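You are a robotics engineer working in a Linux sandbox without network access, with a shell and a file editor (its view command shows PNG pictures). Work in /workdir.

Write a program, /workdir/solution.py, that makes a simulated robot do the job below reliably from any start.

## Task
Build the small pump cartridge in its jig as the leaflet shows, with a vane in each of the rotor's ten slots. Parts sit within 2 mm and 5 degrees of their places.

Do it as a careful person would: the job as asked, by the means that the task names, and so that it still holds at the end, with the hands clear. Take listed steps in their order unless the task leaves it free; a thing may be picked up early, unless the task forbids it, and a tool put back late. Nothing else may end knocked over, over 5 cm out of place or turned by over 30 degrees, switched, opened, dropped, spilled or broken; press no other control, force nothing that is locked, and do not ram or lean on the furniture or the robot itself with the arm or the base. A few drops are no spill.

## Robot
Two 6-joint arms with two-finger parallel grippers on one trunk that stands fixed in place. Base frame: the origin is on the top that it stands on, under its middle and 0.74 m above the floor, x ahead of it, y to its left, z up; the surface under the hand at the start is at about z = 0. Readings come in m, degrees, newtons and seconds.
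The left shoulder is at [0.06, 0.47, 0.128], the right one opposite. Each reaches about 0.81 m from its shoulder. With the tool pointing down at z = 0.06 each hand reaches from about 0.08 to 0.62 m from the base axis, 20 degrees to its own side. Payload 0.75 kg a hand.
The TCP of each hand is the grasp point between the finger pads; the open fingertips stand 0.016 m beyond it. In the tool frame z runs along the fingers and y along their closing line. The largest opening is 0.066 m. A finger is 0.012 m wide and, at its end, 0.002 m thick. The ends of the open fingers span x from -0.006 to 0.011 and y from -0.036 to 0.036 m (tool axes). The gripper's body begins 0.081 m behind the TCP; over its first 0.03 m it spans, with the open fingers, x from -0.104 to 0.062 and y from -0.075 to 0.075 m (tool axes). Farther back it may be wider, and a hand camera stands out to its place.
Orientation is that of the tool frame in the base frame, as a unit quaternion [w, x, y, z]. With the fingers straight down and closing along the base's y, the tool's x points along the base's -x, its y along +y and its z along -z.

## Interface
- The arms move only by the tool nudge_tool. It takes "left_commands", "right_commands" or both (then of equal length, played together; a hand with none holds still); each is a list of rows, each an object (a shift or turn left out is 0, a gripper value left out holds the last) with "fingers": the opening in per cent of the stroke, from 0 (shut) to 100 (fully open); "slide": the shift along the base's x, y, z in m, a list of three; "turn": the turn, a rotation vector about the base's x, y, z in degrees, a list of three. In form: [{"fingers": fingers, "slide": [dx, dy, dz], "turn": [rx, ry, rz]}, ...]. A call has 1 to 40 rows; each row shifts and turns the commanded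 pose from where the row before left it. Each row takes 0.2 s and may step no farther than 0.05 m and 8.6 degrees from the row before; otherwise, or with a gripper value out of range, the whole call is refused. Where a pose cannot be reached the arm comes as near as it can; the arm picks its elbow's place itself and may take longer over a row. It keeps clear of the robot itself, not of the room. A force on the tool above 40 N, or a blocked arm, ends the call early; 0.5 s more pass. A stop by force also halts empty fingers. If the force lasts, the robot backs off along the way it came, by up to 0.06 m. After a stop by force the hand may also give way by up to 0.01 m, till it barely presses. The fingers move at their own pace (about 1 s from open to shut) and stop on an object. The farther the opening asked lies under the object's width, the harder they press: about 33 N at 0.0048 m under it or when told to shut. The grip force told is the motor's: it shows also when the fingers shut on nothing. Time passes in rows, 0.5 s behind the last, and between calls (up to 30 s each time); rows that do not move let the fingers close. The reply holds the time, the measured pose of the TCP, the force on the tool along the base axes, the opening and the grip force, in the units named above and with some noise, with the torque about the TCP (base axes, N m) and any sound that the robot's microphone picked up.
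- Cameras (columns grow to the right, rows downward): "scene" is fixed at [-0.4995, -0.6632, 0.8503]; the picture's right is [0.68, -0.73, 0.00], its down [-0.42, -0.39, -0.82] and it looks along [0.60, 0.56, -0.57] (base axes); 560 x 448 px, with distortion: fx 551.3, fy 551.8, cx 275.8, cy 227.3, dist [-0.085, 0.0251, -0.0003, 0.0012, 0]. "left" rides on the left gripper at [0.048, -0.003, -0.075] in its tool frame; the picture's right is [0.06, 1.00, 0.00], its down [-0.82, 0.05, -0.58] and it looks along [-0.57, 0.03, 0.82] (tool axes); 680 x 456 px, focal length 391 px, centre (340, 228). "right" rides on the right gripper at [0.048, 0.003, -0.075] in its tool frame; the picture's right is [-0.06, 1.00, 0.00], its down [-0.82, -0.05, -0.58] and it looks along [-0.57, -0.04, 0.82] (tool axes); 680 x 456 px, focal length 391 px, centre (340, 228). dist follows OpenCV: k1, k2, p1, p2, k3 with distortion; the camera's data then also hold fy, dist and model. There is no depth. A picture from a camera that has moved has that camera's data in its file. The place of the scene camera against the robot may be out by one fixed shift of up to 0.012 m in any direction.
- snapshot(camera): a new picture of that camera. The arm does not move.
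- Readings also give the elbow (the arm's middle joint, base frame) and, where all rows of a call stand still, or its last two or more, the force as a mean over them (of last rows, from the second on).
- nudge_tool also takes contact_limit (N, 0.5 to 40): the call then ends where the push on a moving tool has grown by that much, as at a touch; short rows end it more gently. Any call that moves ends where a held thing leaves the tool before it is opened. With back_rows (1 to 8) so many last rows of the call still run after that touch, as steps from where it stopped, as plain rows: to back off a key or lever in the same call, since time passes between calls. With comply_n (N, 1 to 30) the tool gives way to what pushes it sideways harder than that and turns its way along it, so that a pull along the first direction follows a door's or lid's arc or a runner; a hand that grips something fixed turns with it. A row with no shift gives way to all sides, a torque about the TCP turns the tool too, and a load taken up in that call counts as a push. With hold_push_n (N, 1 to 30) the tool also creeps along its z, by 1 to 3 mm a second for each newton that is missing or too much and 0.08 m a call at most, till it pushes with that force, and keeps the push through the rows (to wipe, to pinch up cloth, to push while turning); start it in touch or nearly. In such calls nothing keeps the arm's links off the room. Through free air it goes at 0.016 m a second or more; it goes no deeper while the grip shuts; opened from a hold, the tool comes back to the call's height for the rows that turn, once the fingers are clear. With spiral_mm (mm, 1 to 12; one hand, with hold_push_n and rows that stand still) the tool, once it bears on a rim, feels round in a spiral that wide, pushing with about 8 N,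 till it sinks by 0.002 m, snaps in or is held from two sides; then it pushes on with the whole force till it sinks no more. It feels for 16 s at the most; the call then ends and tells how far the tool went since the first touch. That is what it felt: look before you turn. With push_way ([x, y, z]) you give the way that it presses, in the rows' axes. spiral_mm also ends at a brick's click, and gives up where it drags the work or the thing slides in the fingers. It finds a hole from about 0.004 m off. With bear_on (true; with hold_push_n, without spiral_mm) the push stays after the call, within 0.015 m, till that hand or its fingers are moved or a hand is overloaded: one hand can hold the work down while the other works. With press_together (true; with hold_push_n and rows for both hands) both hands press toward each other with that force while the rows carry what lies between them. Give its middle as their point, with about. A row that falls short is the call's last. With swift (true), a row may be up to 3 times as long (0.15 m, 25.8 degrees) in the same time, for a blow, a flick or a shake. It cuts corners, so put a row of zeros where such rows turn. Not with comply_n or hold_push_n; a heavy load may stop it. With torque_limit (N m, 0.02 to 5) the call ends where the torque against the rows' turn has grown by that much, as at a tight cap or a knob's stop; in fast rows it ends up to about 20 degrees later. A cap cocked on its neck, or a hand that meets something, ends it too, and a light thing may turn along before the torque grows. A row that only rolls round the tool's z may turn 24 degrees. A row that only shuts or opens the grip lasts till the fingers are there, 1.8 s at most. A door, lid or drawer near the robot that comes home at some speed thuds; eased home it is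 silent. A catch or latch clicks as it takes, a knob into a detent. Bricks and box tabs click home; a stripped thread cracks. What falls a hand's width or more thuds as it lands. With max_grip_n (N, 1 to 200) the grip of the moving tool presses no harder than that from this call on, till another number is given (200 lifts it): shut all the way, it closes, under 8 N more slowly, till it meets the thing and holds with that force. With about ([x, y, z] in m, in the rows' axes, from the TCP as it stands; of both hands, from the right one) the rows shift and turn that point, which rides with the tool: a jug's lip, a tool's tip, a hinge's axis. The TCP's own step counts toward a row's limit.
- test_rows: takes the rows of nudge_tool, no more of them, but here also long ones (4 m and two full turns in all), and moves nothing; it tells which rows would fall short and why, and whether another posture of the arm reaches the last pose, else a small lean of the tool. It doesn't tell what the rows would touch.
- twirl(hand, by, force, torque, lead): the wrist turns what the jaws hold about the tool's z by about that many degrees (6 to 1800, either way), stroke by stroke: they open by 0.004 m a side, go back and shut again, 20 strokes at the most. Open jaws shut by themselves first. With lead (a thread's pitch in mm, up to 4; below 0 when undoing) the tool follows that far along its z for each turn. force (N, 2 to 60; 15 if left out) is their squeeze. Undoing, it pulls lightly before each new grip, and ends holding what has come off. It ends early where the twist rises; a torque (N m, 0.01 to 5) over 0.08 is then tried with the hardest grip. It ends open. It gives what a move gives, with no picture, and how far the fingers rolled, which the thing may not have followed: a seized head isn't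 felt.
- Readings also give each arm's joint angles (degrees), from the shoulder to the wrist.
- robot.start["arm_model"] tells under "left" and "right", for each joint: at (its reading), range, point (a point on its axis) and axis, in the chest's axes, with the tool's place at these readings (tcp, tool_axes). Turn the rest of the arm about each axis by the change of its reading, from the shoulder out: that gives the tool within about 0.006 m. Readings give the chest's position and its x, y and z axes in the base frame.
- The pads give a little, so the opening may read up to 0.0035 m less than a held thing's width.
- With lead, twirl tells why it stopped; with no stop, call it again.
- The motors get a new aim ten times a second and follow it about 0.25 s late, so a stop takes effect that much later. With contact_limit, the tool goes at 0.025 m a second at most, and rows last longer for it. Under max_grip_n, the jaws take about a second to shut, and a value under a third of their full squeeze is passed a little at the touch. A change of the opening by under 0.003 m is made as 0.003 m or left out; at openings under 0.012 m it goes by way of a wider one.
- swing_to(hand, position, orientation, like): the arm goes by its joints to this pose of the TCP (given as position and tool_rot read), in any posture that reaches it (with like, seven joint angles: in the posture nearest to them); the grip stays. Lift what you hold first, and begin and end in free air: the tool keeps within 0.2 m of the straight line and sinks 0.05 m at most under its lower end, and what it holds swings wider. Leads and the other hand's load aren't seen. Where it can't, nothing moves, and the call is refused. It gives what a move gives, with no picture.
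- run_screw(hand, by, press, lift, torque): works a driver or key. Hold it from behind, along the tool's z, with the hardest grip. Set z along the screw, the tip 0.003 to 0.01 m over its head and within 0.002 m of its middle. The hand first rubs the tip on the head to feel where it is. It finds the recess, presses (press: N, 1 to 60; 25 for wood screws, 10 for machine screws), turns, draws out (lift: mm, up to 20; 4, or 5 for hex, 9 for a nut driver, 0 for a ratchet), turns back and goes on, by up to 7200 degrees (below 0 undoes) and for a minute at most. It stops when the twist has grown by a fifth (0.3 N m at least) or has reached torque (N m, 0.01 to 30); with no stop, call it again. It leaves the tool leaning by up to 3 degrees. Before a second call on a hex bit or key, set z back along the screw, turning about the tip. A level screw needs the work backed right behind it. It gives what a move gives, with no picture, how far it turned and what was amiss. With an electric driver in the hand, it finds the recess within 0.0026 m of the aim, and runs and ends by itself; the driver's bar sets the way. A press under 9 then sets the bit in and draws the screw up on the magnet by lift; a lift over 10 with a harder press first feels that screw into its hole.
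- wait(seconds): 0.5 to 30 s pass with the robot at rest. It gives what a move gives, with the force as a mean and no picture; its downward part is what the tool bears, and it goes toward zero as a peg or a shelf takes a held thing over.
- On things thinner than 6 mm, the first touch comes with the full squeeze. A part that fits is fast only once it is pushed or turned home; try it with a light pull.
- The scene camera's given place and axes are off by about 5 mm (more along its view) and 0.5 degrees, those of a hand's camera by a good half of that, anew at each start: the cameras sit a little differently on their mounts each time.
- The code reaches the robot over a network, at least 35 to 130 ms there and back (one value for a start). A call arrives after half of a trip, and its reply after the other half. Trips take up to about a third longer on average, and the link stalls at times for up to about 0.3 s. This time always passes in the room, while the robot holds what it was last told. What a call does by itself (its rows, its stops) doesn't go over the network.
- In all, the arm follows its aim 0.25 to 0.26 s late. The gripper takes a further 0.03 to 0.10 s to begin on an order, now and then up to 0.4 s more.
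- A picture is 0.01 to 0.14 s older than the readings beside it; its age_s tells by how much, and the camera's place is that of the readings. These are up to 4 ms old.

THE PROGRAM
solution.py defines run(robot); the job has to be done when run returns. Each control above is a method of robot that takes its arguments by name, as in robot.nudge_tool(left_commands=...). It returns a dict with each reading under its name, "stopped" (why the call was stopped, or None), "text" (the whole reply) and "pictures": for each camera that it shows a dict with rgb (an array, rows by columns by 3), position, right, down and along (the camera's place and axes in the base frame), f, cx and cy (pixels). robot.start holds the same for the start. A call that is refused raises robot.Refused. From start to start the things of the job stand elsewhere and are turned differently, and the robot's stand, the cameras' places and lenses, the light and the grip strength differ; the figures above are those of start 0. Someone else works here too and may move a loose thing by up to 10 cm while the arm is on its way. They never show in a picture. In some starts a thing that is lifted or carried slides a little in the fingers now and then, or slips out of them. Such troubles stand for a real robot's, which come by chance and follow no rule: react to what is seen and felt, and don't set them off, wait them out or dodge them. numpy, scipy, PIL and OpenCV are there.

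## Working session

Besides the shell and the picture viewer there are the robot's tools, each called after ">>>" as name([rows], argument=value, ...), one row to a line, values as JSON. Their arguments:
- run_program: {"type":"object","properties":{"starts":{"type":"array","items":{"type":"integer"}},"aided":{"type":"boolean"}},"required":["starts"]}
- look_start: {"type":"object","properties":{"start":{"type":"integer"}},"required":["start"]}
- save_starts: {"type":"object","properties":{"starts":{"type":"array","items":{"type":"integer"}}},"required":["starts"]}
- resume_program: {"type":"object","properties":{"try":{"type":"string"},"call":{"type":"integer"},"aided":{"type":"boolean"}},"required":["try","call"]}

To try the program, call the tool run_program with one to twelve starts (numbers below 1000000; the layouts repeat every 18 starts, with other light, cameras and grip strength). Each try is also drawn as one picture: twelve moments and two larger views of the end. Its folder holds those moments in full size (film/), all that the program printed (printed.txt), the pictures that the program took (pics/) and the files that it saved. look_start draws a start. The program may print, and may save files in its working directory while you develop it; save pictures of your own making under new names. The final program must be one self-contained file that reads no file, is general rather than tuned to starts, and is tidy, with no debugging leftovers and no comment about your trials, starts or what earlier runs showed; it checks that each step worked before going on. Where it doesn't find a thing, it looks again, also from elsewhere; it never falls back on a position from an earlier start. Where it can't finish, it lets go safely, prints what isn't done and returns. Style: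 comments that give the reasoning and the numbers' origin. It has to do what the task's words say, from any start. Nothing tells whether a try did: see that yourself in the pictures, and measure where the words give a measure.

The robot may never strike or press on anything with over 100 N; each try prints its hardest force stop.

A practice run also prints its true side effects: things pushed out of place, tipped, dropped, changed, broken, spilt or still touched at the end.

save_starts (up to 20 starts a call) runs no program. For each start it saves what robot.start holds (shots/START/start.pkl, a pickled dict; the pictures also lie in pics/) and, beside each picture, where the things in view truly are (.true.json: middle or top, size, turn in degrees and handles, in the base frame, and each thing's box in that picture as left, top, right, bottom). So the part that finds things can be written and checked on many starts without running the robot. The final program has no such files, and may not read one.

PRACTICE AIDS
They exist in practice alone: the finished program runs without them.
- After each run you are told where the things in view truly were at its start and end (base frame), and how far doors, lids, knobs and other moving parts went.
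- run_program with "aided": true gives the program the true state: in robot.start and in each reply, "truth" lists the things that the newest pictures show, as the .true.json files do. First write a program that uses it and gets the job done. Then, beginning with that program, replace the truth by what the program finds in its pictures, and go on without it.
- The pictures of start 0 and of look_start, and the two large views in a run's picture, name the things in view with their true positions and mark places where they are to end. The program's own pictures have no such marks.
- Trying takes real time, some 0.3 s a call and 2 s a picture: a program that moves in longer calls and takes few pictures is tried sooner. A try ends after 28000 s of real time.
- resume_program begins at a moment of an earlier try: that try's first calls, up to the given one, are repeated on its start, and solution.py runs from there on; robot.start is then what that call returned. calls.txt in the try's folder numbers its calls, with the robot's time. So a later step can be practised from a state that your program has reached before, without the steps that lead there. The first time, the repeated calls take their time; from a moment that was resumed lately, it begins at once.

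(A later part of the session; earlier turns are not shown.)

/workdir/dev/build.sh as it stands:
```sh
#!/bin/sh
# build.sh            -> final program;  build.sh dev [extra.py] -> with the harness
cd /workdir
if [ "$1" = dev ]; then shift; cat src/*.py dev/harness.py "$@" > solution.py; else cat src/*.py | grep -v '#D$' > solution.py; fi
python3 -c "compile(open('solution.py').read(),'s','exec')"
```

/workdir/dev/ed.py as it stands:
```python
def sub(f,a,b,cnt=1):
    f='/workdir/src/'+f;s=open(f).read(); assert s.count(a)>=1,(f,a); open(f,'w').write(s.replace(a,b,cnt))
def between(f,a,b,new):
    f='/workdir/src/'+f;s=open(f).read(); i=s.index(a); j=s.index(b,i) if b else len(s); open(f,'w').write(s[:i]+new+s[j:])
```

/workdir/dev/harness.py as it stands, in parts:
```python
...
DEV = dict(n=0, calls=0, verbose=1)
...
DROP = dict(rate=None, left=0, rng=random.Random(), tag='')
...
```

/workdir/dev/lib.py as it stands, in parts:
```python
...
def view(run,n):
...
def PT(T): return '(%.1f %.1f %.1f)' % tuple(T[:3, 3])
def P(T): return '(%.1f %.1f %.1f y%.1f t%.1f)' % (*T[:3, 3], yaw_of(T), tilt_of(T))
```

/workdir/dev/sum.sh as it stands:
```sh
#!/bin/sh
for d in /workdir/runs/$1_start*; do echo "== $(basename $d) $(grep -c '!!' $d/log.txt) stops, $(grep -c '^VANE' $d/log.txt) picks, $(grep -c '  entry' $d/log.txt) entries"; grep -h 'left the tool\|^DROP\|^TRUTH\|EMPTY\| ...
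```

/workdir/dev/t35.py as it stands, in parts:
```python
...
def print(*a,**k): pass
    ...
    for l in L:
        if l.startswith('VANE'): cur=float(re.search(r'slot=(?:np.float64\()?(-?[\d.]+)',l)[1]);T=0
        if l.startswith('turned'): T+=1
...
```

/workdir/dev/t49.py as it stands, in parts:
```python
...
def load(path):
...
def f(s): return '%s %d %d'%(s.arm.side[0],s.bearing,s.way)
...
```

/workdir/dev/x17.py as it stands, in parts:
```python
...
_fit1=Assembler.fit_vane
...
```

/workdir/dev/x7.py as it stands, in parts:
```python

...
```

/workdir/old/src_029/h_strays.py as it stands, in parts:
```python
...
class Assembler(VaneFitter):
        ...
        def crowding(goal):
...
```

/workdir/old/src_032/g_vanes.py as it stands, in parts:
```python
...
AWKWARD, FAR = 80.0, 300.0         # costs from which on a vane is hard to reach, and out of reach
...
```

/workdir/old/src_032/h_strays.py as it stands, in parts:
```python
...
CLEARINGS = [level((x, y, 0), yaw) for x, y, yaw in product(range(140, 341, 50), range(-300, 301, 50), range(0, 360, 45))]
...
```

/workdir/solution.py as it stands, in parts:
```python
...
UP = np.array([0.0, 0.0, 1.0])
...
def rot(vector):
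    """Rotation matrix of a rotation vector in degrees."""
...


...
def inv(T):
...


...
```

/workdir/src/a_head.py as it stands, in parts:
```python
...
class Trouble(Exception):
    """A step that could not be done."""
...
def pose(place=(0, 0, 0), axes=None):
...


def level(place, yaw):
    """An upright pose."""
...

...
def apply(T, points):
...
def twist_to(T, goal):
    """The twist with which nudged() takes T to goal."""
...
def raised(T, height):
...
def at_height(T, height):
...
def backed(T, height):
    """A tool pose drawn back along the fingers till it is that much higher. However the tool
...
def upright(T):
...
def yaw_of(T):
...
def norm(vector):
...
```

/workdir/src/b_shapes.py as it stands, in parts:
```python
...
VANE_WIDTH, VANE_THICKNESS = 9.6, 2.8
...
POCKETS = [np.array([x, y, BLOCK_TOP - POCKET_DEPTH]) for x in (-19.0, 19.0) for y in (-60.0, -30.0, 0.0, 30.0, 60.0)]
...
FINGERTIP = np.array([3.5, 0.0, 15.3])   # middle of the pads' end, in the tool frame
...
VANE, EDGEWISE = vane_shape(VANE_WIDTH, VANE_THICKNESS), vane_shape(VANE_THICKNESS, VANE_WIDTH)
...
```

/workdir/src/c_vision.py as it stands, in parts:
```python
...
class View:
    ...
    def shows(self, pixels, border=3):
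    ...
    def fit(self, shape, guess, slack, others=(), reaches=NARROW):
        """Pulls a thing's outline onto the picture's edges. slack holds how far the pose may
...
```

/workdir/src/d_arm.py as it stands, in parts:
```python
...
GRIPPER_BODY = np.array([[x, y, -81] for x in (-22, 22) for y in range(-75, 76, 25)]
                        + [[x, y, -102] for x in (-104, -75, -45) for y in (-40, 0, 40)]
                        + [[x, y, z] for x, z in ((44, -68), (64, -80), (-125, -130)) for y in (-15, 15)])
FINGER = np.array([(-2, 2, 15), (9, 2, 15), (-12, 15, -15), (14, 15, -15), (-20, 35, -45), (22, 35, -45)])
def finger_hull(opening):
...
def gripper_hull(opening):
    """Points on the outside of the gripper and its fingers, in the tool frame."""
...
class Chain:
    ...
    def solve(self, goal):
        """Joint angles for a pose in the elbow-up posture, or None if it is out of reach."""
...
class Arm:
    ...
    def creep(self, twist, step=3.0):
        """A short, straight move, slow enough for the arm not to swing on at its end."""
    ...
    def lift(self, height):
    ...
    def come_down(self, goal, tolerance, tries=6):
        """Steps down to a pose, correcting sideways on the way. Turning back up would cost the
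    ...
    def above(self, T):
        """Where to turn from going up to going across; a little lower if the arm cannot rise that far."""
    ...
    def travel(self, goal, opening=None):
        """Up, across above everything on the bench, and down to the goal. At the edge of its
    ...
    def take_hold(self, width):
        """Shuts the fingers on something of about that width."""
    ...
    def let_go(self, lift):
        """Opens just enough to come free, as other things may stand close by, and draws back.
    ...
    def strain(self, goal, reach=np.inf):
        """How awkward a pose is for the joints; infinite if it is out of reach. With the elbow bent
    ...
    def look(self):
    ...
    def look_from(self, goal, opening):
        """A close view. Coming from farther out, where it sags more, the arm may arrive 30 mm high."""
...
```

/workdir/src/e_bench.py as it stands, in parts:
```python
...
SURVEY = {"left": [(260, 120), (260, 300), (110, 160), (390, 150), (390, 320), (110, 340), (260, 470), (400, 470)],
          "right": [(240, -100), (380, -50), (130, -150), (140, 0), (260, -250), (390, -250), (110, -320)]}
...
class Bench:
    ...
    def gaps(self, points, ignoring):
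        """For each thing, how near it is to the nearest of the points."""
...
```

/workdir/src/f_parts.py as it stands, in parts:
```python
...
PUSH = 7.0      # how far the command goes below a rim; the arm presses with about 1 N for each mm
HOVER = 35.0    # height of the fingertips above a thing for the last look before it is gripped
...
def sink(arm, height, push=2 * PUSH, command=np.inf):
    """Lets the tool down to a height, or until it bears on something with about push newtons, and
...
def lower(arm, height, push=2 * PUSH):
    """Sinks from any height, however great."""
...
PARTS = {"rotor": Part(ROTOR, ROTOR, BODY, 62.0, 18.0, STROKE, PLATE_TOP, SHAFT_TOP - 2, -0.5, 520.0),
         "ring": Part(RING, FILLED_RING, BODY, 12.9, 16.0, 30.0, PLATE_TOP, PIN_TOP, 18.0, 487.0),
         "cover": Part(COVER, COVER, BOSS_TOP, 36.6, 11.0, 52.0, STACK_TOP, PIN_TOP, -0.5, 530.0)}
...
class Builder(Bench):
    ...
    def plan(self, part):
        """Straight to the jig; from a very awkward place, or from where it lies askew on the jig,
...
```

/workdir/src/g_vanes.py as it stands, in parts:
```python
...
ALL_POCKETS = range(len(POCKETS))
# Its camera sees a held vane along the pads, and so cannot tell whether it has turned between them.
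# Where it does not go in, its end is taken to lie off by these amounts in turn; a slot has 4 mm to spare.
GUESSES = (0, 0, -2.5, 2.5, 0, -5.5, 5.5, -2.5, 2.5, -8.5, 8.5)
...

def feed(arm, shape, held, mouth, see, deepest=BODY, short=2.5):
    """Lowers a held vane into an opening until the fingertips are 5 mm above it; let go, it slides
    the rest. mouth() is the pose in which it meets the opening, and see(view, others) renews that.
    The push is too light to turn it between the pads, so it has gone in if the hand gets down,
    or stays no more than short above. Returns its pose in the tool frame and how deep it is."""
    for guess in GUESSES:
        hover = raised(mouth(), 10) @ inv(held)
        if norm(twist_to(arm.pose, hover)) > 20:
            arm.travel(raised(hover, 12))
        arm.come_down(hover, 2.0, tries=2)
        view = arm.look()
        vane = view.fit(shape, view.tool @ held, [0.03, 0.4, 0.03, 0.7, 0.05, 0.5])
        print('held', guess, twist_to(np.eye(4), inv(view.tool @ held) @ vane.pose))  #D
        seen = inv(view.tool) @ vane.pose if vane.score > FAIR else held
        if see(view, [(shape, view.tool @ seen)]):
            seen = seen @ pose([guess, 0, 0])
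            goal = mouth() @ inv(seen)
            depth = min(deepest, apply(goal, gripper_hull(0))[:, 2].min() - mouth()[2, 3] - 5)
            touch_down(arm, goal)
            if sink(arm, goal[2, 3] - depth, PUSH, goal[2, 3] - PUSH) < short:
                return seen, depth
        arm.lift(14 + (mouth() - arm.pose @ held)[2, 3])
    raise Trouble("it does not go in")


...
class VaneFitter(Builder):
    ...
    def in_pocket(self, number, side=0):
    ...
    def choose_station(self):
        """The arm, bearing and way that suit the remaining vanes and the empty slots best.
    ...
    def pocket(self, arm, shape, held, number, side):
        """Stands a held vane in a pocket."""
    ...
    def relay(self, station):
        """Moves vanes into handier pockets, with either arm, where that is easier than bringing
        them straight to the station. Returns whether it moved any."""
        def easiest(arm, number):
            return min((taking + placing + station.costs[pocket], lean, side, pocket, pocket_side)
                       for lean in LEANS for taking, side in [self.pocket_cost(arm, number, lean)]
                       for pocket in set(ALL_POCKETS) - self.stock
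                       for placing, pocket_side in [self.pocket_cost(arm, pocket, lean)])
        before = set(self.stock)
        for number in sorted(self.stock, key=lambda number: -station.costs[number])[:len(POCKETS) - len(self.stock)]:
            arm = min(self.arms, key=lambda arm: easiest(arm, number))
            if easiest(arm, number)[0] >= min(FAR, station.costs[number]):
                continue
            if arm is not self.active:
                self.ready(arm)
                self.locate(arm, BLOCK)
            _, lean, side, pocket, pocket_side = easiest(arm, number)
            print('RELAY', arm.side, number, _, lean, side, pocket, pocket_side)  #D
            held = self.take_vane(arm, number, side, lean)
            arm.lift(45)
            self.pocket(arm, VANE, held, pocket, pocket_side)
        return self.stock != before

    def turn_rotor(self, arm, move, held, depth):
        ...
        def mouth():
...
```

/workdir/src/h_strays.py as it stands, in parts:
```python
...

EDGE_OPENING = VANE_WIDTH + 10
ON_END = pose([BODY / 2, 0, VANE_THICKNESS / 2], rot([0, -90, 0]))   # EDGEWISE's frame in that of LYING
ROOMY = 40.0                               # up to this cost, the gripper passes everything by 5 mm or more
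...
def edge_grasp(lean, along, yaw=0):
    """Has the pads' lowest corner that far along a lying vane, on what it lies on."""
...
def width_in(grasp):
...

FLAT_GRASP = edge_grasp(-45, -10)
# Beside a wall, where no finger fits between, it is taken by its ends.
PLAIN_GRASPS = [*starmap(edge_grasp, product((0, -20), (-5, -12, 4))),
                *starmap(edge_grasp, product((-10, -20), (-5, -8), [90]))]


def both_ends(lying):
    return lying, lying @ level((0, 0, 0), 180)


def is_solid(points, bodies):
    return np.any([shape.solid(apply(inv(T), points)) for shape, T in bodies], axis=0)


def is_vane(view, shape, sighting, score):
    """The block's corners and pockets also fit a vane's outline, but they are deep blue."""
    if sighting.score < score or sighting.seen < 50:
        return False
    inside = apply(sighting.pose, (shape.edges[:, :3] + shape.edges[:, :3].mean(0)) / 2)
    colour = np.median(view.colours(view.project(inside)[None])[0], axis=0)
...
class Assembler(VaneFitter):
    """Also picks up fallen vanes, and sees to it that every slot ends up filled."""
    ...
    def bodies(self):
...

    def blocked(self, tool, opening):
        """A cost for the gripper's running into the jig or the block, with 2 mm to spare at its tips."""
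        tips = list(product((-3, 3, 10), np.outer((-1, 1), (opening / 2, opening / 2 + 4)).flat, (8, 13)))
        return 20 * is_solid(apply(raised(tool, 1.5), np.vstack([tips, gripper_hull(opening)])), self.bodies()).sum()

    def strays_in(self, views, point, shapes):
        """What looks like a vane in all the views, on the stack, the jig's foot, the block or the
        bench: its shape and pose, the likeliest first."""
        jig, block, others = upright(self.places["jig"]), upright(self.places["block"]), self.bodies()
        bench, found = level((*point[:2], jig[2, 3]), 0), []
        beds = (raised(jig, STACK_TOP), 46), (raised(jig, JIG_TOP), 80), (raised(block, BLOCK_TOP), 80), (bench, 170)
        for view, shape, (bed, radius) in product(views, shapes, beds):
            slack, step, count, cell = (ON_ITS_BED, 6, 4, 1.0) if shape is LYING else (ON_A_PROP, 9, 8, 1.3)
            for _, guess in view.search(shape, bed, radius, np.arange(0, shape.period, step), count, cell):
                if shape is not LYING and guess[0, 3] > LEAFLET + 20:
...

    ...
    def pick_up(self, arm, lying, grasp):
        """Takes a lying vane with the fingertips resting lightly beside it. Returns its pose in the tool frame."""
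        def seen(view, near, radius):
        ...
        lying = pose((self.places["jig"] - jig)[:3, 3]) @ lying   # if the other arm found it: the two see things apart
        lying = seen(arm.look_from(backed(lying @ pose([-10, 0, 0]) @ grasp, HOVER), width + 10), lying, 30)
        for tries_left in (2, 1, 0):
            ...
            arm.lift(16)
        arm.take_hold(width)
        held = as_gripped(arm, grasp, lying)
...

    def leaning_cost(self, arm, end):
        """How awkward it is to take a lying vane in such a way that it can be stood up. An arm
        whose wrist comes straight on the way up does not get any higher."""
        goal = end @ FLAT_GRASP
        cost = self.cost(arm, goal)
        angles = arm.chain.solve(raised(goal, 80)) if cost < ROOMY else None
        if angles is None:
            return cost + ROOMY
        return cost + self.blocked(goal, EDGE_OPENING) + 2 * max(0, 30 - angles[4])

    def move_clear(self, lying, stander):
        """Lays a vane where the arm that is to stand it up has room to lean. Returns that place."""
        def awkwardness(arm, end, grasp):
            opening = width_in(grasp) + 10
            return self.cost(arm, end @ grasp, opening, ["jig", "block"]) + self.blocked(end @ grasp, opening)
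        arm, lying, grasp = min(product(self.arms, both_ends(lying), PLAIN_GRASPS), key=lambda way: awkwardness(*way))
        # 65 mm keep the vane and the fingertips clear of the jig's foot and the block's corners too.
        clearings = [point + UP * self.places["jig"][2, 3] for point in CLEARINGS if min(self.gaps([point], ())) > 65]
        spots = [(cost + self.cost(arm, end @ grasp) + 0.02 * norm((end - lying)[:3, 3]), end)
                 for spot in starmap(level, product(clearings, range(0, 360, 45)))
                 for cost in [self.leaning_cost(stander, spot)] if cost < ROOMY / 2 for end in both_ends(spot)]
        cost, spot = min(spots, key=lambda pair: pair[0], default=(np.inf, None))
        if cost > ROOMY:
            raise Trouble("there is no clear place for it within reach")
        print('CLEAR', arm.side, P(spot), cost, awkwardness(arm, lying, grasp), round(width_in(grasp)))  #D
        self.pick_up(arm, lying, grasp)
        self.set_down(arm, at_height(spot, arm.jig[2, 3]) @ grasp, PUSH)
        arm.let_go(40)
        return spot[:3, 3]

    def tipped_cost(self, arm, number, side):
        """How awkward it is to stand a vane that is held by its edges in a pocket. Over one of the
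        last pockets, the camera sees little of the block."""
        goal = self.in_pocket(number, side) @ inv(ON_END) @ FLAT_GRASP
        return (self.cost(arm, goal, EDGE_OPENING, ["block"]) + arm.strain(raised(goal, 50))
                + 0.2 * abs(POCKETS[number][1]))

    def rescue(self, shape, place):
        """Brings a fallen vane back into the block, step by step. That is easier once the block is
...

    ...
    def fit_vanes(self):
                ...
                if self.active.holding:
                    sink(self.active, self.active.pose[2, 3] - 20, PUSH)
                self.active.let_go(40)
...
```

View /workdir/pics/m1.png

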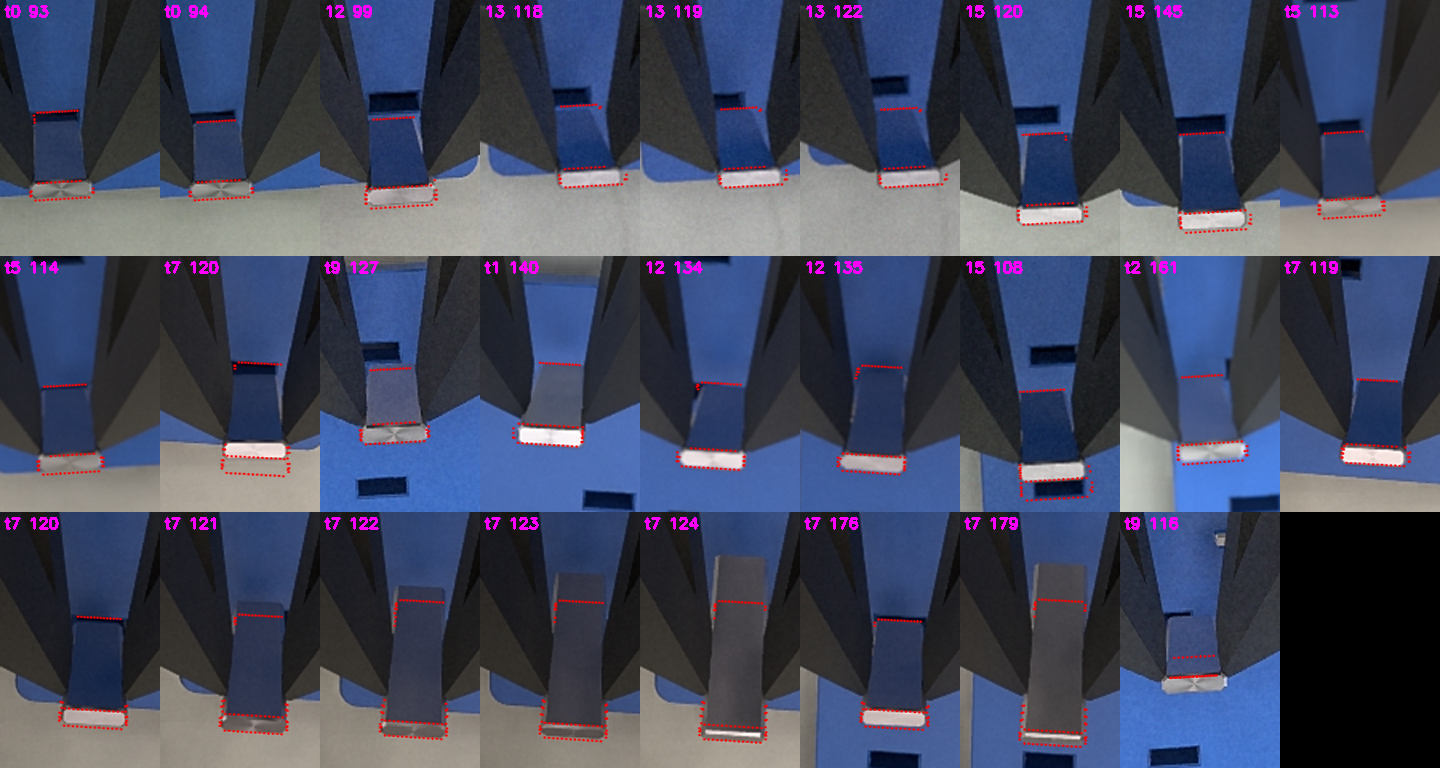

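```bash
cd /workdir/dev && cat > e.py <<'E'
from ed import *
sub('g_vanes.py','''# Its camera sees a held vane along the pads, and so cannot tell whether it has turned between them.
''','''# A vane held by its faces is seen along the pads, so the camera cannot tell whether it has turned between them.
''')
sub('g_vanes.py','''def feed(arm, shape''','''def swing_of(view, held):
    """How far the lower end of a vane that is held by its edges has swung between the pads. A pocket's
    rim behind it may pass for that end, so small turns are favoured."""
    def sighted(turn):
        guess = view.tool @ pose(FINGERTIP, rot([0, turn, 0])) @ pose(-FINGERTIP) @ held
        vane = view.fit(EDGEWISE, guess, [0.3, 0.4, 0.3, 0.7, 1, 0.5], reaches=(3, 2, 2))
        return vane.score - 0.015 * abs(turn), (inv(view.tool @ held) @ vane.pose)[0, 3]
    swing = max(map(sighted, range(-20, 9, 2)))[1]
    print('swing', swing)  #D
    if abs(swing) > 5:
        raise Trouble("it has turned between the pads")
    return swing


def feed(arm, shape''')
sub('g_vanes.py','''        if see(view, [(shape, view.tool @ seen)]):
            seen = seen @ pose([guess, 0, 0])
''','''        # If the opening is not where it was thought to be, it gets another look from right above.
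        if see(view, [(shape, view.tool @ seen)]) and norm((mouth() - hover @ held)[:2, 3]) < 6:
            seen = seen @ pose([guess if shape is VANE else guess / 4 + swing_of(view, held), 0, 0])
''')
between('h_strays.py','FLAT_GRASP = ','def both_ends','''FLAT_GRASP = edge_grasp(-45, -10)
# Grasps from above, each with its cost. By its ends it slips easily, but beside a wall no finger fits between.
PLAIN_GRASPS = ([(edge_grasp(lean, along), 0) for lean, along in product((0, -20), (-5, -12, 4))]
                + [(edge_grasp(lean, -5, 90), 30 - lean) for lean in (0, -10, -20, -30)])


def rest_on(arm, goal):
    """Comes down till the fingertips rest lightly on what is there. A leaning hand presses
    with over 4 N for each mm, so it feels its way."""
    arm.come_down(raised(goal, 12), 1.5)
    arm.come_down(raised(goal, 4), 0.6)
    for _ in range(6):
        arm.creep(np.r_[-2 * UP, 0, 0, 0])
        print('  feel down', round((arm.pose - goal)[2, 3], 1), arm.force)  #D
        if arm.force[2] > 8:
            break


''')
between('h_strays.py','    def blocked(','    def strays_in','''    def blocked(self, tool, opening):
        """A cost for the fingers' running into the jig or the block, or passing within 2 mm of them."""
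        def hits(opening):
            points = [a + share * (b - a) for a, b in combinations(finger_hull(opening), 2) for share in (0, 0.2, 0.5)]
            return is_solid(apply(raised(tool, 1.5), points), self.bodies()).any()
        return FAR * hits(opening) + 20 * hits(opening + 4)

''')
between('h_strays.py','        lying = seen(arm.look_from(','        arm.take_hold(width)','''        arm.shunned.append(lying @ grasp)   # if the vane is still there afterwards, it is tried another way
        lying = seen(arm.look_from(backed(lying @ pose([-10, 0, 0]) @ grasp, HOVER), width + SPARE), lying, 30)
        for tries_left in (2, 1, 0):
            rest_on(arm, lying @ grasp)
            # The fingertips now rest on its bed, which tells its true height.
            lying = seen(arm.look(), raised(lying, (arm.pose - lying @ grasp)[2, 3]), 10)
            print('touched', twist_to(lying @ grasp, arm.pose), arm.force)  #D
            if norm((arm.pose - lying @ grasp)[:2, 3]) < 3 or not tries_left:
                break
            arm.lift(16)
''')
sub('h_strays.py','''        arm.lift(45)
        return held
''','''        arm.lift(45)
        arm.shunned.pop()
        return held
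''')
sub('h_strays.py','EDGE_OPENING = VANE_WIDTH + 10\n','SPARE = 8.0                                # by so much the fingers open wider than what they take\nEDGE_OPENING = VANE_WIDTH + SPARE\n')
between('h_strays.py','    def leaning_cost(','    def tipped_cost','''    def leaning_cost(self, arm, end):
        """How awkward it is to take a lying vane in such a way that it can be stood up. An arm
        whose wrist comes straight on the way up does not get any higher."""
        goal = end @ FLAT_GRASP
        cost = self.cost(arm, goal)
        angles = arm.chain.solve(raised(goal, 80)) if cost < ROOMY else None
        if angles is None:
            return cost + ROOMY
        return (cost + self.blocked(goal, EDGE_OPENING) + 2 * max(0, 30 - angles[4])
                + arm.strain(backed(goal, HOVER + 15)) / 2)

    def move_clear(self, lying, stander):
        """Lays a vane where the arm that is to stand it up has room to lean. Returns that place."""
        def awkwardness(arm, end, grasp):
            opening = width_in(grasp) + SPARE
            return (self.cost(arm, end @ grasp, opening, ["jig", "block"]) + self.blocked(end @ grasp, opening)
                    + self.cost(arm, backed(end @ grasp, HOVER), opening) / 4)
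        cost, arm, lying, grasp = min(((cost + awkwardness(arm, end, grasp), arm, end, grasp) for arm, end, (grasp, cost)
                                       in product(self.arms, both_ends(lying), PLAIN_GRASPS)), key=lambda way: way[0])
        if cost > FAR:
            raise Trouble("one has fallen where the fingers cannot get at it")
        # 65 mm keep the vane and the fingertips clear of the jig's foot and the block's corners too.
        clearings = [point + UP * self.places["jig"][2, 3] for point in CLEARINGS if min(self.gaps([point], ())) > 65]
        spots = [(cost + self.cost(arm, end @ grasp) + 0.02 * norm((end - lying)[:3, 3]), end)
                 for spot in starmap(level, product(clearings, range(0, 360, 45)))
                 for cost in [self.leaning_cost(stander, spot)] if cost < ROOMY / 2 for end in both_ends(spot)]
        cost, spot = min(spots, key=lambda pair: pair[0], default=(np.inf, None))
        if cost > ROOMY:
            raise Trouble("there is no clear place for a fallen one within reach")
        print('CLEAR', arm.side, P(spot), cost, awkwardness(arm, lying, grasp), round(width_in(grasp)))  #D
        self.pick_up(arm, lying, grasp)
        goal = at_height(spot, arm.jig[2, 3]) @ grasp
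        arm.travel(raised(goal, 30))
        rest_on(arm, goal)
        arm.let_go(40)
        return spot[:3, 3]

''')
sub('h_strays.py','sink(self.active, self.active.pose[2, 3] - 20, PUSH)','lower(self.active, FINGERTIP[2], PUSH)')
E
python3 e.py; cat > x18.py <<'E'

# the last vane is let go on its way, over and over
NCYC=6
class Restart(Exception): pass
CY=dict(k=0,dropped=False)
def _fit_vane(self,arm,move):
    last=len(self.empty)==1
    if last and CY['dropped']:
        CY['dropped']=False;CY['k']+=1;print('RESCUED',CY['k'],'time',arm.reply['time_s']);raise Restart()
    drop=last and CY['k']<NCYC and arm.reply['time_s']<2600
    DROP.update(left=int(drop),t=DROP['rng'].randrange(6,34));DEV['watch']=0
    try: _fit1(self,arm,move)
    finally: CY['dropped']=drop and DROP['left']==0;DROP['left']=0;DEV['watch']=1
Assembler.fit_vane=_fit_vane
_fv18=Assembler.fit_vanes
def _fit_vanes18(self):
    while True:
        try: return _fv18(self)
        except Restart: self.leads=self.leads[-len(SURVEY['left']+SURVEY['right']):]
Assembler.fit_vanes=_fit_vanes18
Assembler.square_up=lambda self: None
_bi18=Assembler.build_in
Assembler.build_in=lambda self,name: None if name=='cover' else _bi18(self,name)
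E
sed -i 's/\\|^The /\\|^swing\\|^The /' sum.sh; sh build.sh dev dev/x7.py dev/x17.py dev/x18.py; cat > t53.py <<'E'
from t49 import *
import lib
def job(p):
    b,n=load(p);out=[]
    s=b.choose_station();out.append(f(s))
    jig=b.places['jig'];b.stock=set()
    arm,number,side=min(product(b.arms,ALL_POCKETS,(-90,90)),key=lambda w:b.tipped_cost(*w))
    out.append('tip %s %d %d %.0f'%(arm.side[0],number,side,b.tipped_cost(arm,number,side)))
    t=time.time()
    cl=[point for point in CLEARINGS if min(b.gaps([point], ())) > 65]
    c=[b.leaning_cost(arm,sp) for sp in starmap(level,product(cl,range(0,360,45)))]
    out.append('spots %d min %.0f (%.1fs)'%(sum(x<20 for x in c),min(c),time.time()-t))
    # beside the jig's foot
    r=[]
    for x,y,yaw in [(-51.7-g,yy,90) for g in (6,10,14,18) for yy in (0,-40)]+[(0,-64.7-g,0) for g in (6,10,14)]+[(-51.7-19,0,0),(0,-64.7-19,90)]:
        ly=upright(jig)@level((x,y,0),yaw)
        def awk(arm,end,grasp):
            opening=width_in(grasp)+SPARE
            return (b.cost(arm,end@grasp,opening,['jig','block'])+b.blocked(end@grasp,opening)+b.cost(arm,backed(end@grasp,HOVER),opening)/4)
        w=min((c+awk(a,e,g),k) for a,e,(k,(g,c)) in product(b.arms,both_ends(ly),enumerate(PLAIN_GRASPS)))
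        r.append('%.0f/%d'%w)
    return '%2d '%n+' | '.join(out)+' | '+' '.join(r)
J={}
for p in sorted(glob.glob('/workdir/runs/0[45]*_start*/ringed.pkl')): J[int(p.split('start')[1].split('/')[0])%18]=p
with mp.Pool(2) as pool:
    for r in pool.map(job,[J[k] for k in sorted(J)]): print(r)
E
python3 t53.py
```

```text
 0 r -90 1 | tip r 7 -90 9 | spots 69 min 6 (2.0s) | 360/6 326/4 53/7 326/4 37/6 25/3 39/6 6/4 56/8 34/6 34/6 5/1 4/1
 1 r -90 1 | tip l 9 90 24 | spots 89 min 6 (2.1s) | 56/7 326/4 356/6 326/4 40/6 49/6 36/6 28/4 45/7 34/6 34/6 7/0 4/2
 2 l 90 1 | tip r 7 -90 10 | spots 116 min 5 (1.8s) | 360/6 326/4 45/7 52/7 37/6 30/2 34/6 7/2 339/1 336/3 333/4 4/1 327/2
 3 l 90 1 | tip r 7 -90 11 | spots 126 min 5 (2.1s) | 364/6 346/2 362/6 345/2 46/6 348/0 43/6 344/4 60/8 34/6 34/6 14/0 4/2
 4 r -90 1 | tip r 7 -90 8 | spots 25 min 8 (1.5s) | 362/4 326/4 362/4 326/4 46/6 36/2 47/6 14/2 56/8 34/6 34/6 16/1 4/2
 5 r -120 1 | tip r 7 -90 7 | spots 78 min 5 (1.3s) | 360/6 326/4 44/7 52/7 37/6 30/2 37/6 7/2 54/8 34/6 34/6 3/1 4/2
 6 r -90 1 | tip r 5 90 19 | spots 94 min 6 (2.0s) | 361/6 325/4 358/6 325/4 42/6 26/4 43/6 8/4 55/8 34/6 34/6 9/1 4/0
 7 r -100 1 | tip l 0 90 44 | spots 58 min 7 (1.7s) | 52/7 63/7 54/7 334/2 37/6 32/2 35/6 10/2 45/7 35/6 35/6 5/1 4/2
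 8 r -90 1 | tip r 5 90 17 | spots 79 min 7 (1.7s) | 54/7 325/4 56/7 325/3 40/6 47/6 35/6 26/4 44/7 34/6 34/6 5/0 4/1
 9 r -110 1 | tip r 7 -90 7 | spots 68 min 5 (1.5s) | 47/7 59/7 49/7 56/7 37/6 29/2 33/6 7/2 44/7 34/6 34/6 4/1 4/2
10 r -90 1 | tip r 5 90 20 | spots 66 min 8 (2.0s) | 396/7 453/7 398/8 431/7 393/8 408/7 391/8 393/7 57/8 35/6 35/6 343/5 5/2
11 r -110 1 | tip r 7 -90 13 | spots 88 min 6 (1.8s) | 45/7 55/7 45/7 53/7 37/6 29/2 34/6 5/2 45/7 34/6 34/6 4/1 4/2
12 r -100 1 | tip l 1 90 14 | spots 41 min 7 (1.4s) | 50/7 61/7 51/7 59/7 37/6 30/2 33/6 9/2 45/7 34/6 34/6 3/1 4/2
13 r -90 1 | tip r 7 -90 10 | spots 23 min 8 (1.3s) | 363/6 327/4 361/6 329/4 46/6 41/2 47/6 19/2 44/7 34/6 34/6 13/0 4/1
14 r -90 1 | tip r 7 -90 12 | spots 56 min 5 (1.7s) | 370/6 401/5 368/6 381/5 351/4 360/5 345/4 352/5 47/7 36/6 36/6 337/5 5/5
15 r -90 1 | tip r 2 -90 20 | spots 88 min 6 (1.9s) | 360/6 325/4 358/6 325/4 41/6 38/2 42/6 16/2 44/7 34/6 34/6 9/1 4/1
16 r -90 1 | tip r 6 -90 26 | spots 110 min 8 (2.0s) | 456/9 507/9 449/9 511/9 439/9 515/9 428/9 516/9 55/7 47/6 47/6 inf/0 9/4
17 r -90 1 | tip r 7 -90 10 | spots 56 min 6 (1.4s) | 360/6 325/4 358/6 326/4 42/6 39/2 43/6 17/2 45/7 34/6 34/6 10/1 4/2
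```

```bash
cd /workdir/dev && cat > e.py <<'E'
from ed import *
sub('h_strays.py','''                + [(edge_grasp(lean, -5, 90), 30 - lean) for lean in (0, -10, -20, -30)])''','''                + [(edge_grasp(lean, along, 90), 30 - lean + 8 * abs(along + 5))
                   for lean, along in [(0, -5), (-10, -5), (-20, -5), (-30, -5), (0, -2), (0, -8), (-10, -8)]])''')
E
python3 e.py; cat > t54.py <<'E'
from t49 import *
import lib,re,ast
FULL=lib.GRIPPER_BODY.copy()
def job(p):
    b,n=load(p);line=[l for l in open(p.replace('ringed.pkl','log.txt')) if l.startswith("{'mast")][0]
    for k,v in ast.literal_eval(line).items():
        x,y,z,yaw=map(float,re.findall(r'-?[\d.]+',v)[:4]);b.places[k]=level((x,y,0),yaw)
    places=dict(b.places);out=[]
    for body in (FULL[:-2],FULL):
        lib.GRIPPER_BODY=body;b.places=dict(places);r=[]
        for name in PARTS:
            if name=='cover': s=b.choose_station();r.append(f(s)+' %.0f'%s.costs.mean())
            pl=b.plan(PARTS[name]);r.append('%s %.0f %.0f %.0f %s'%(pl.arm.side[0],pl.cost,np.degrees(np.arcsin(-pl.grasp[2,0])),yaw_of(pl.grasp),pl.clearing is None));del b.places[name]
        out.append(r)
    return '%2d '%n+('same' if out[0]==out[1] else str([(a,c) for a,c in zip(*out) if a!=c]))
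J={}
for p in sorted(glob.glob('/workdir/runs/0[45]*_start*/ringed.pkl')): J[int(p.split('start')[1].split('/')[0])%18]=p
with mp.Pool(2) as pool:
    for r in pool.map(job,[J[k] for k in sorted(J)]): print(r)
E
python3 t54.py
```

```text
 0 [('l 6 0 0 True', 'l 7 0 0 True'), ('l 24 -25 0 True', 'l 25 18 180 True')]
 1 same
 2 [('l 28 -32 15 True', 'l 32 -25 30 True')]
 3 same
 4 same
 5 [('l 34 -32 15 True', 'l 39 -32 15 True')]
 6 same
 7 same
 8 same
 9 same
10 same
11 same
12 same
13 [('l 36 -32 45 True', 'l 42 -25 45 True')]
14 same
15 same
16 same
17 same
```

```bash
cd /workdir/dev && cat > e.py <<'E'
from ed import *
sub('d_arm.py',', (-125, -130))',')')
between('h_strays.py','    def tipped_cost','    def rescue','''    def tipped_cost(self, arm, number, side):
        """How awkward it is to stand a vane that is held by its edges in a pocket. The box on the gripper's
        bracket, some 35 mm farther out, then comes low too; over one of the last pockets, little of the block shows."""
        goal = self.in_pocket(number, side) @ inv(ON_END) @ FLAT_GRASP
        return (self.cost(arm, goal, EDGE_OPENING, ["block"]) + self.crowding(goal @ pose([-25, 0, -25]), 0, ["block"])
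                + arm.strain(raised(goal, 50)) + 0.2 * abs(POCKETS[number][1]))

''')
E
python3 e.py; sh build.sh dev dev/x7.py dev/x17.py dev/x18.py; python3 t53.py | cut -c1-150
```

```text
 0 r -90 1 | tip r 7 -90 9 | spots 69 min 6 (1.8s) | 77/12 326/4 53/7 326/4 37/6 25/3 39/6 6/4 56/8 34/6 34/6 5/1 4/1
 1 r -90 1 | tip l 9 90 24 | spots 89 min 6 (2.1s) | 56/7 326/4 64/10 74/10 40/6 49/6 36/6 28/4 45/7 34/6 34/6 7/0 4/2
 2 l 90 1 | tip r 7 -90 10 | spots 116 min 5 (1.7s) | 68/12 77/12 45/7 52/7 37/6 30/2 34/6 7/2 339/1 59/11 333/4 4/1 327/2
 3 l 90 1 | tip r 7 -90 11 | spots 126 min 5 (2.5s) | 364/6 346/2 70/10 345/2 46/6 348/0 43/6 344/4 58/10 34/6 34/6 14/0 4/2
 4 r -90 1 | tip r 7 -90 8 | spots 25 min 8 (1.3s) | 362/4 326/4 362/4 326/4 46/6 36/2 47/6 14/2 56/8 34/6 34/6 16/1 4/2
 5 r -120 1 | tip r 7 -90 7 | spots 78 min 5 (1.4s) | 68/12 77/12 44/7 52/7 37/6 30/2 37/6 7/2 54/8 34/6 34/6 3/1 4/2
 6 r -90 1 | tip r 5 90 19 | spots 94 min 6 (2.1s) | 81/12 325/4 358/6 325/4 42/6 26/4 43/6 8/4 55/8 34/6 34/6 9/1 4/0
 7 r -100 1 | tip l 0 90 270 | spots 58 min 7 (1.7s) | 52/7 63/7 54/7 90/10 37/6 32/2 35/6 10/2 45/7 35/6 35/6 5/1 4/2
 8 r -90 1 | tip r 5 90 17 | spots 79 min 7 (1.9s) | 54/7 325/4 56/7 73/10 40/6 47/6 35/6 26/4 44/7 34/6 34/6 5/0 4/1
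 9 r -110 1 | tip r 2 -90 7 | spots 68 min 5 (1.3s) | 47/7 59/7 49/7 56/7 37/6 29/2 33/6 7/2 44/7 34/6 34/6 4/1 4/2
10 r -90 1 | tip r 5 90 20 | spots 66 min 8 (1.9s) | 389/7 453/7 388/7 431/7 393/8 408/7 391/8 393/7 57/8 35/6 35/6 343/5 5/2
11 r -110 1 | tip r 7 -90 13 | spots 88 min 6 (1.6s) | 45/7 55/7 45/7 53/7 37/6 29/2 34/6 5/2 45/7 34/6 34/6 4/1 4/2
12 r -100 1 | tip r 2 -90 15 | spots 64 min 5 (1.5s) | 50/7 61/7 51/7 59/7 37/6 30/2 33/6 9/2 45/7 34/6 34/6 3/1 4/2
13 r -90 1 | tip r 7 -90 10 | spots 23 min 8 (1.3s) | 363/6 327/4 361/6 80/10 46/6 41/2 47/6 19/2 44/7 34/6 34/6 13/0 4/1
14 r -90 1 | tip r 7 -90 12 | spots 56 min 5 (1.4s) | 370/6 401/5 368/6 381/5 351/4 360/5 345/4 352/5 47/7 36/6 36/6 337/5 5/5
15 r -90 1 | tip r 4 -90 30 | spots 88 min 6 (2.0s) | 360/6 325/4 358/6 325/4 41/6 38/2 42/6 16/2 44/7 34/6 34/6 9/1 4/1
16 r -90 1 | tip r 6 -90 26 | spots 110 min 8 (2.1s) | 456/9 507/9 449/9 511/9 439/9 515/9 428/9 516/9 55/7 47/6 47/6 inf/0 9/4
17 r -90 1 | tip r 7 -90 10 | spots 56 min 6 (1.4s) | 360/6 325/4 358/6 326/4 42/6 39/2 43/6 17/2 45/7 34/6 34/6 10/1 4/2
```

```bash
cd /workdir/dev && cat > t55.py <<'E'
from t49 import *
p=sorted(glob.glob('/workdir/runs/0[45]*_start7/ringed.pkl'))[-1];b,n=load(p);b.stock=set()
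print({k:P(v) for k,v in b.places.items()})
for arm,number,side in product(b.arms,ALL_POCKETS,(-90,90)):
    goal=b.in_pocket(number, side) @ inv(ON_END) @ FLAT_GRASP
    if arm.strain(goal)<200: print(arm.side,number,side,PT(goal),'%.0f %.0f %.0f %.0f'%(arm.strain(goal),arm.strain(raised(goal,50)),b.crowding(goal,EDGE_OPENING,['block']),b.crowding(goal@pose([-25,0,-25]),0,['block'])),np.round(list(b.gaps(apply(goal@pose([-25,0,-25]),gripper_hull(0)),['block']))))
E
python3 t55.py
```

```text
{'left base': '(60.0 470.0 0.0 y0.0 t0.0)', 'right base': '(60.0 -470.0 0.0 y0.0 t0.0)', 'mast': '(0.0 0.0 0.0 y0.0 t0.0)', 'jig': '(256.7 148.1 0.4 y-0.3 t0.2)', 'cover': '(401.1 58.5 6.2 y76.3 t0.0)', 'block': '(155.4 10.4 -2.8 y-19.9 t0.0)'}
left 0 90 (122.3 -25.1 33.0) 13 13 0 232 [263. 407.  67.  -7. 126.]
left 1 90 (132.5 3.1 33.0) 7 7 137 504 [239. 436.  93. -19. 117.]
left 2 90 (142.8 31.3 33.0) 6 6 503 445 [216. 466. 115. -16. 113.]
left 3 90 (153.0 59.5 33.0) 6 6 486 114 [195. 495. 135.  -2. 113.]
left 4 90 (163.2 87.8 33.0) 6 5 114 367 [176. 525. 158. -13. 114.]
left 5 90 (158.0 -38.0 33.0) 6 6 0 456 [286. 401.  89. -16.  91.]
left 6 90 (168.3 -9.8 33.0) 6 6 334 902 [264. 431. 112. -35.  80.]
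left 7 90 (178.5 18.4 33.0) 6 5 900 620 [243. 461. 138. -23.  75.]
left 8 90 (188.7 46.6 33.0) 6 5 620 262 [224. 490. 164.  -8.  75.]
left 9 90 (199.0 74.8 33.0) 5 5 249 653 [207. 520. 184. -25.  77.]
```

```bash
cd /workdir/dev && cat > e.py <<'E'
from ed import *
between('h_strays.py','    def tipped_cost','    def rescue','''    def tipped_cost(self, arm, number, side):
        """How awkward it is to stand a vane that is held by its edges in a pocket. The box at the far end
        of the gripper's bracket then comes low too. Over one of the last pockets, little of the block shows."""
        goal = self.in_pocket(number, side) @ inv(ON_END) @ FLAT_GRASP
        gap = min(self.gaps(apply(goal, [(-125, y, -130) for y in (-22, 0, 22)]), ["block"]))
        return (self.cost(arm, goal, EDGE_OPENING, ["block"]) + 10 * max(0, 15 - gap)
                + arm.strain(raised(goal, 50)) + 0.2 * abs(POCKETS[number][1]))

''')
E
python3 e.py; sh build.sh dev dev/x7.py dev/x17.py dev/x18.py; python3 t53.py | cut -c1-40
```

```text
 0 r -90 1 | tip r 7 -90 9 | spots 69 mi
 1 r -90 1 | tip l 9 90 24 | spots 89 mi
 2 l 90 1 | tip r 7 -90 10 | spots 116 m
 3 l 90 1 | tip r 7 -90 11 | spots 126 m
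 4 r -90 1 | tip r 7 -90 8 | spots 25 mi
 5 r -120 1 | tip r 7 -90 7 | spots 78 m
 6 r -90 1 | tip r 5 90 19 | spots 94 mi
 7 r -100 1 | tip l 0 90 113 | spots 58 
 8 r -90 1 | tip r 5 90 17 | spots 79 mi
 9 r -110 1 | tip r 7 -90 7 | spots 68 m
10 r -90 1 | tip r 5 90 20 | spots 66 mi
11 r -110 1 | tip r 7 -90 13 | spots 88 
12 r -100 1 | tip l 1 90 14 | spots 41 m
13 r -90 1 | tip r 7 -90 10 | spots 23 m
14 r -90 1 | tip r 7 -90 12 | spots 56 m
15 r -90 1 | tip r 2 -90 20 | spots 88 m
16 r -90 1 | tip r 6 -90 26 | spots 110 
17 r -90 1 | tip r 7 -90 10 | spots 56 m
```

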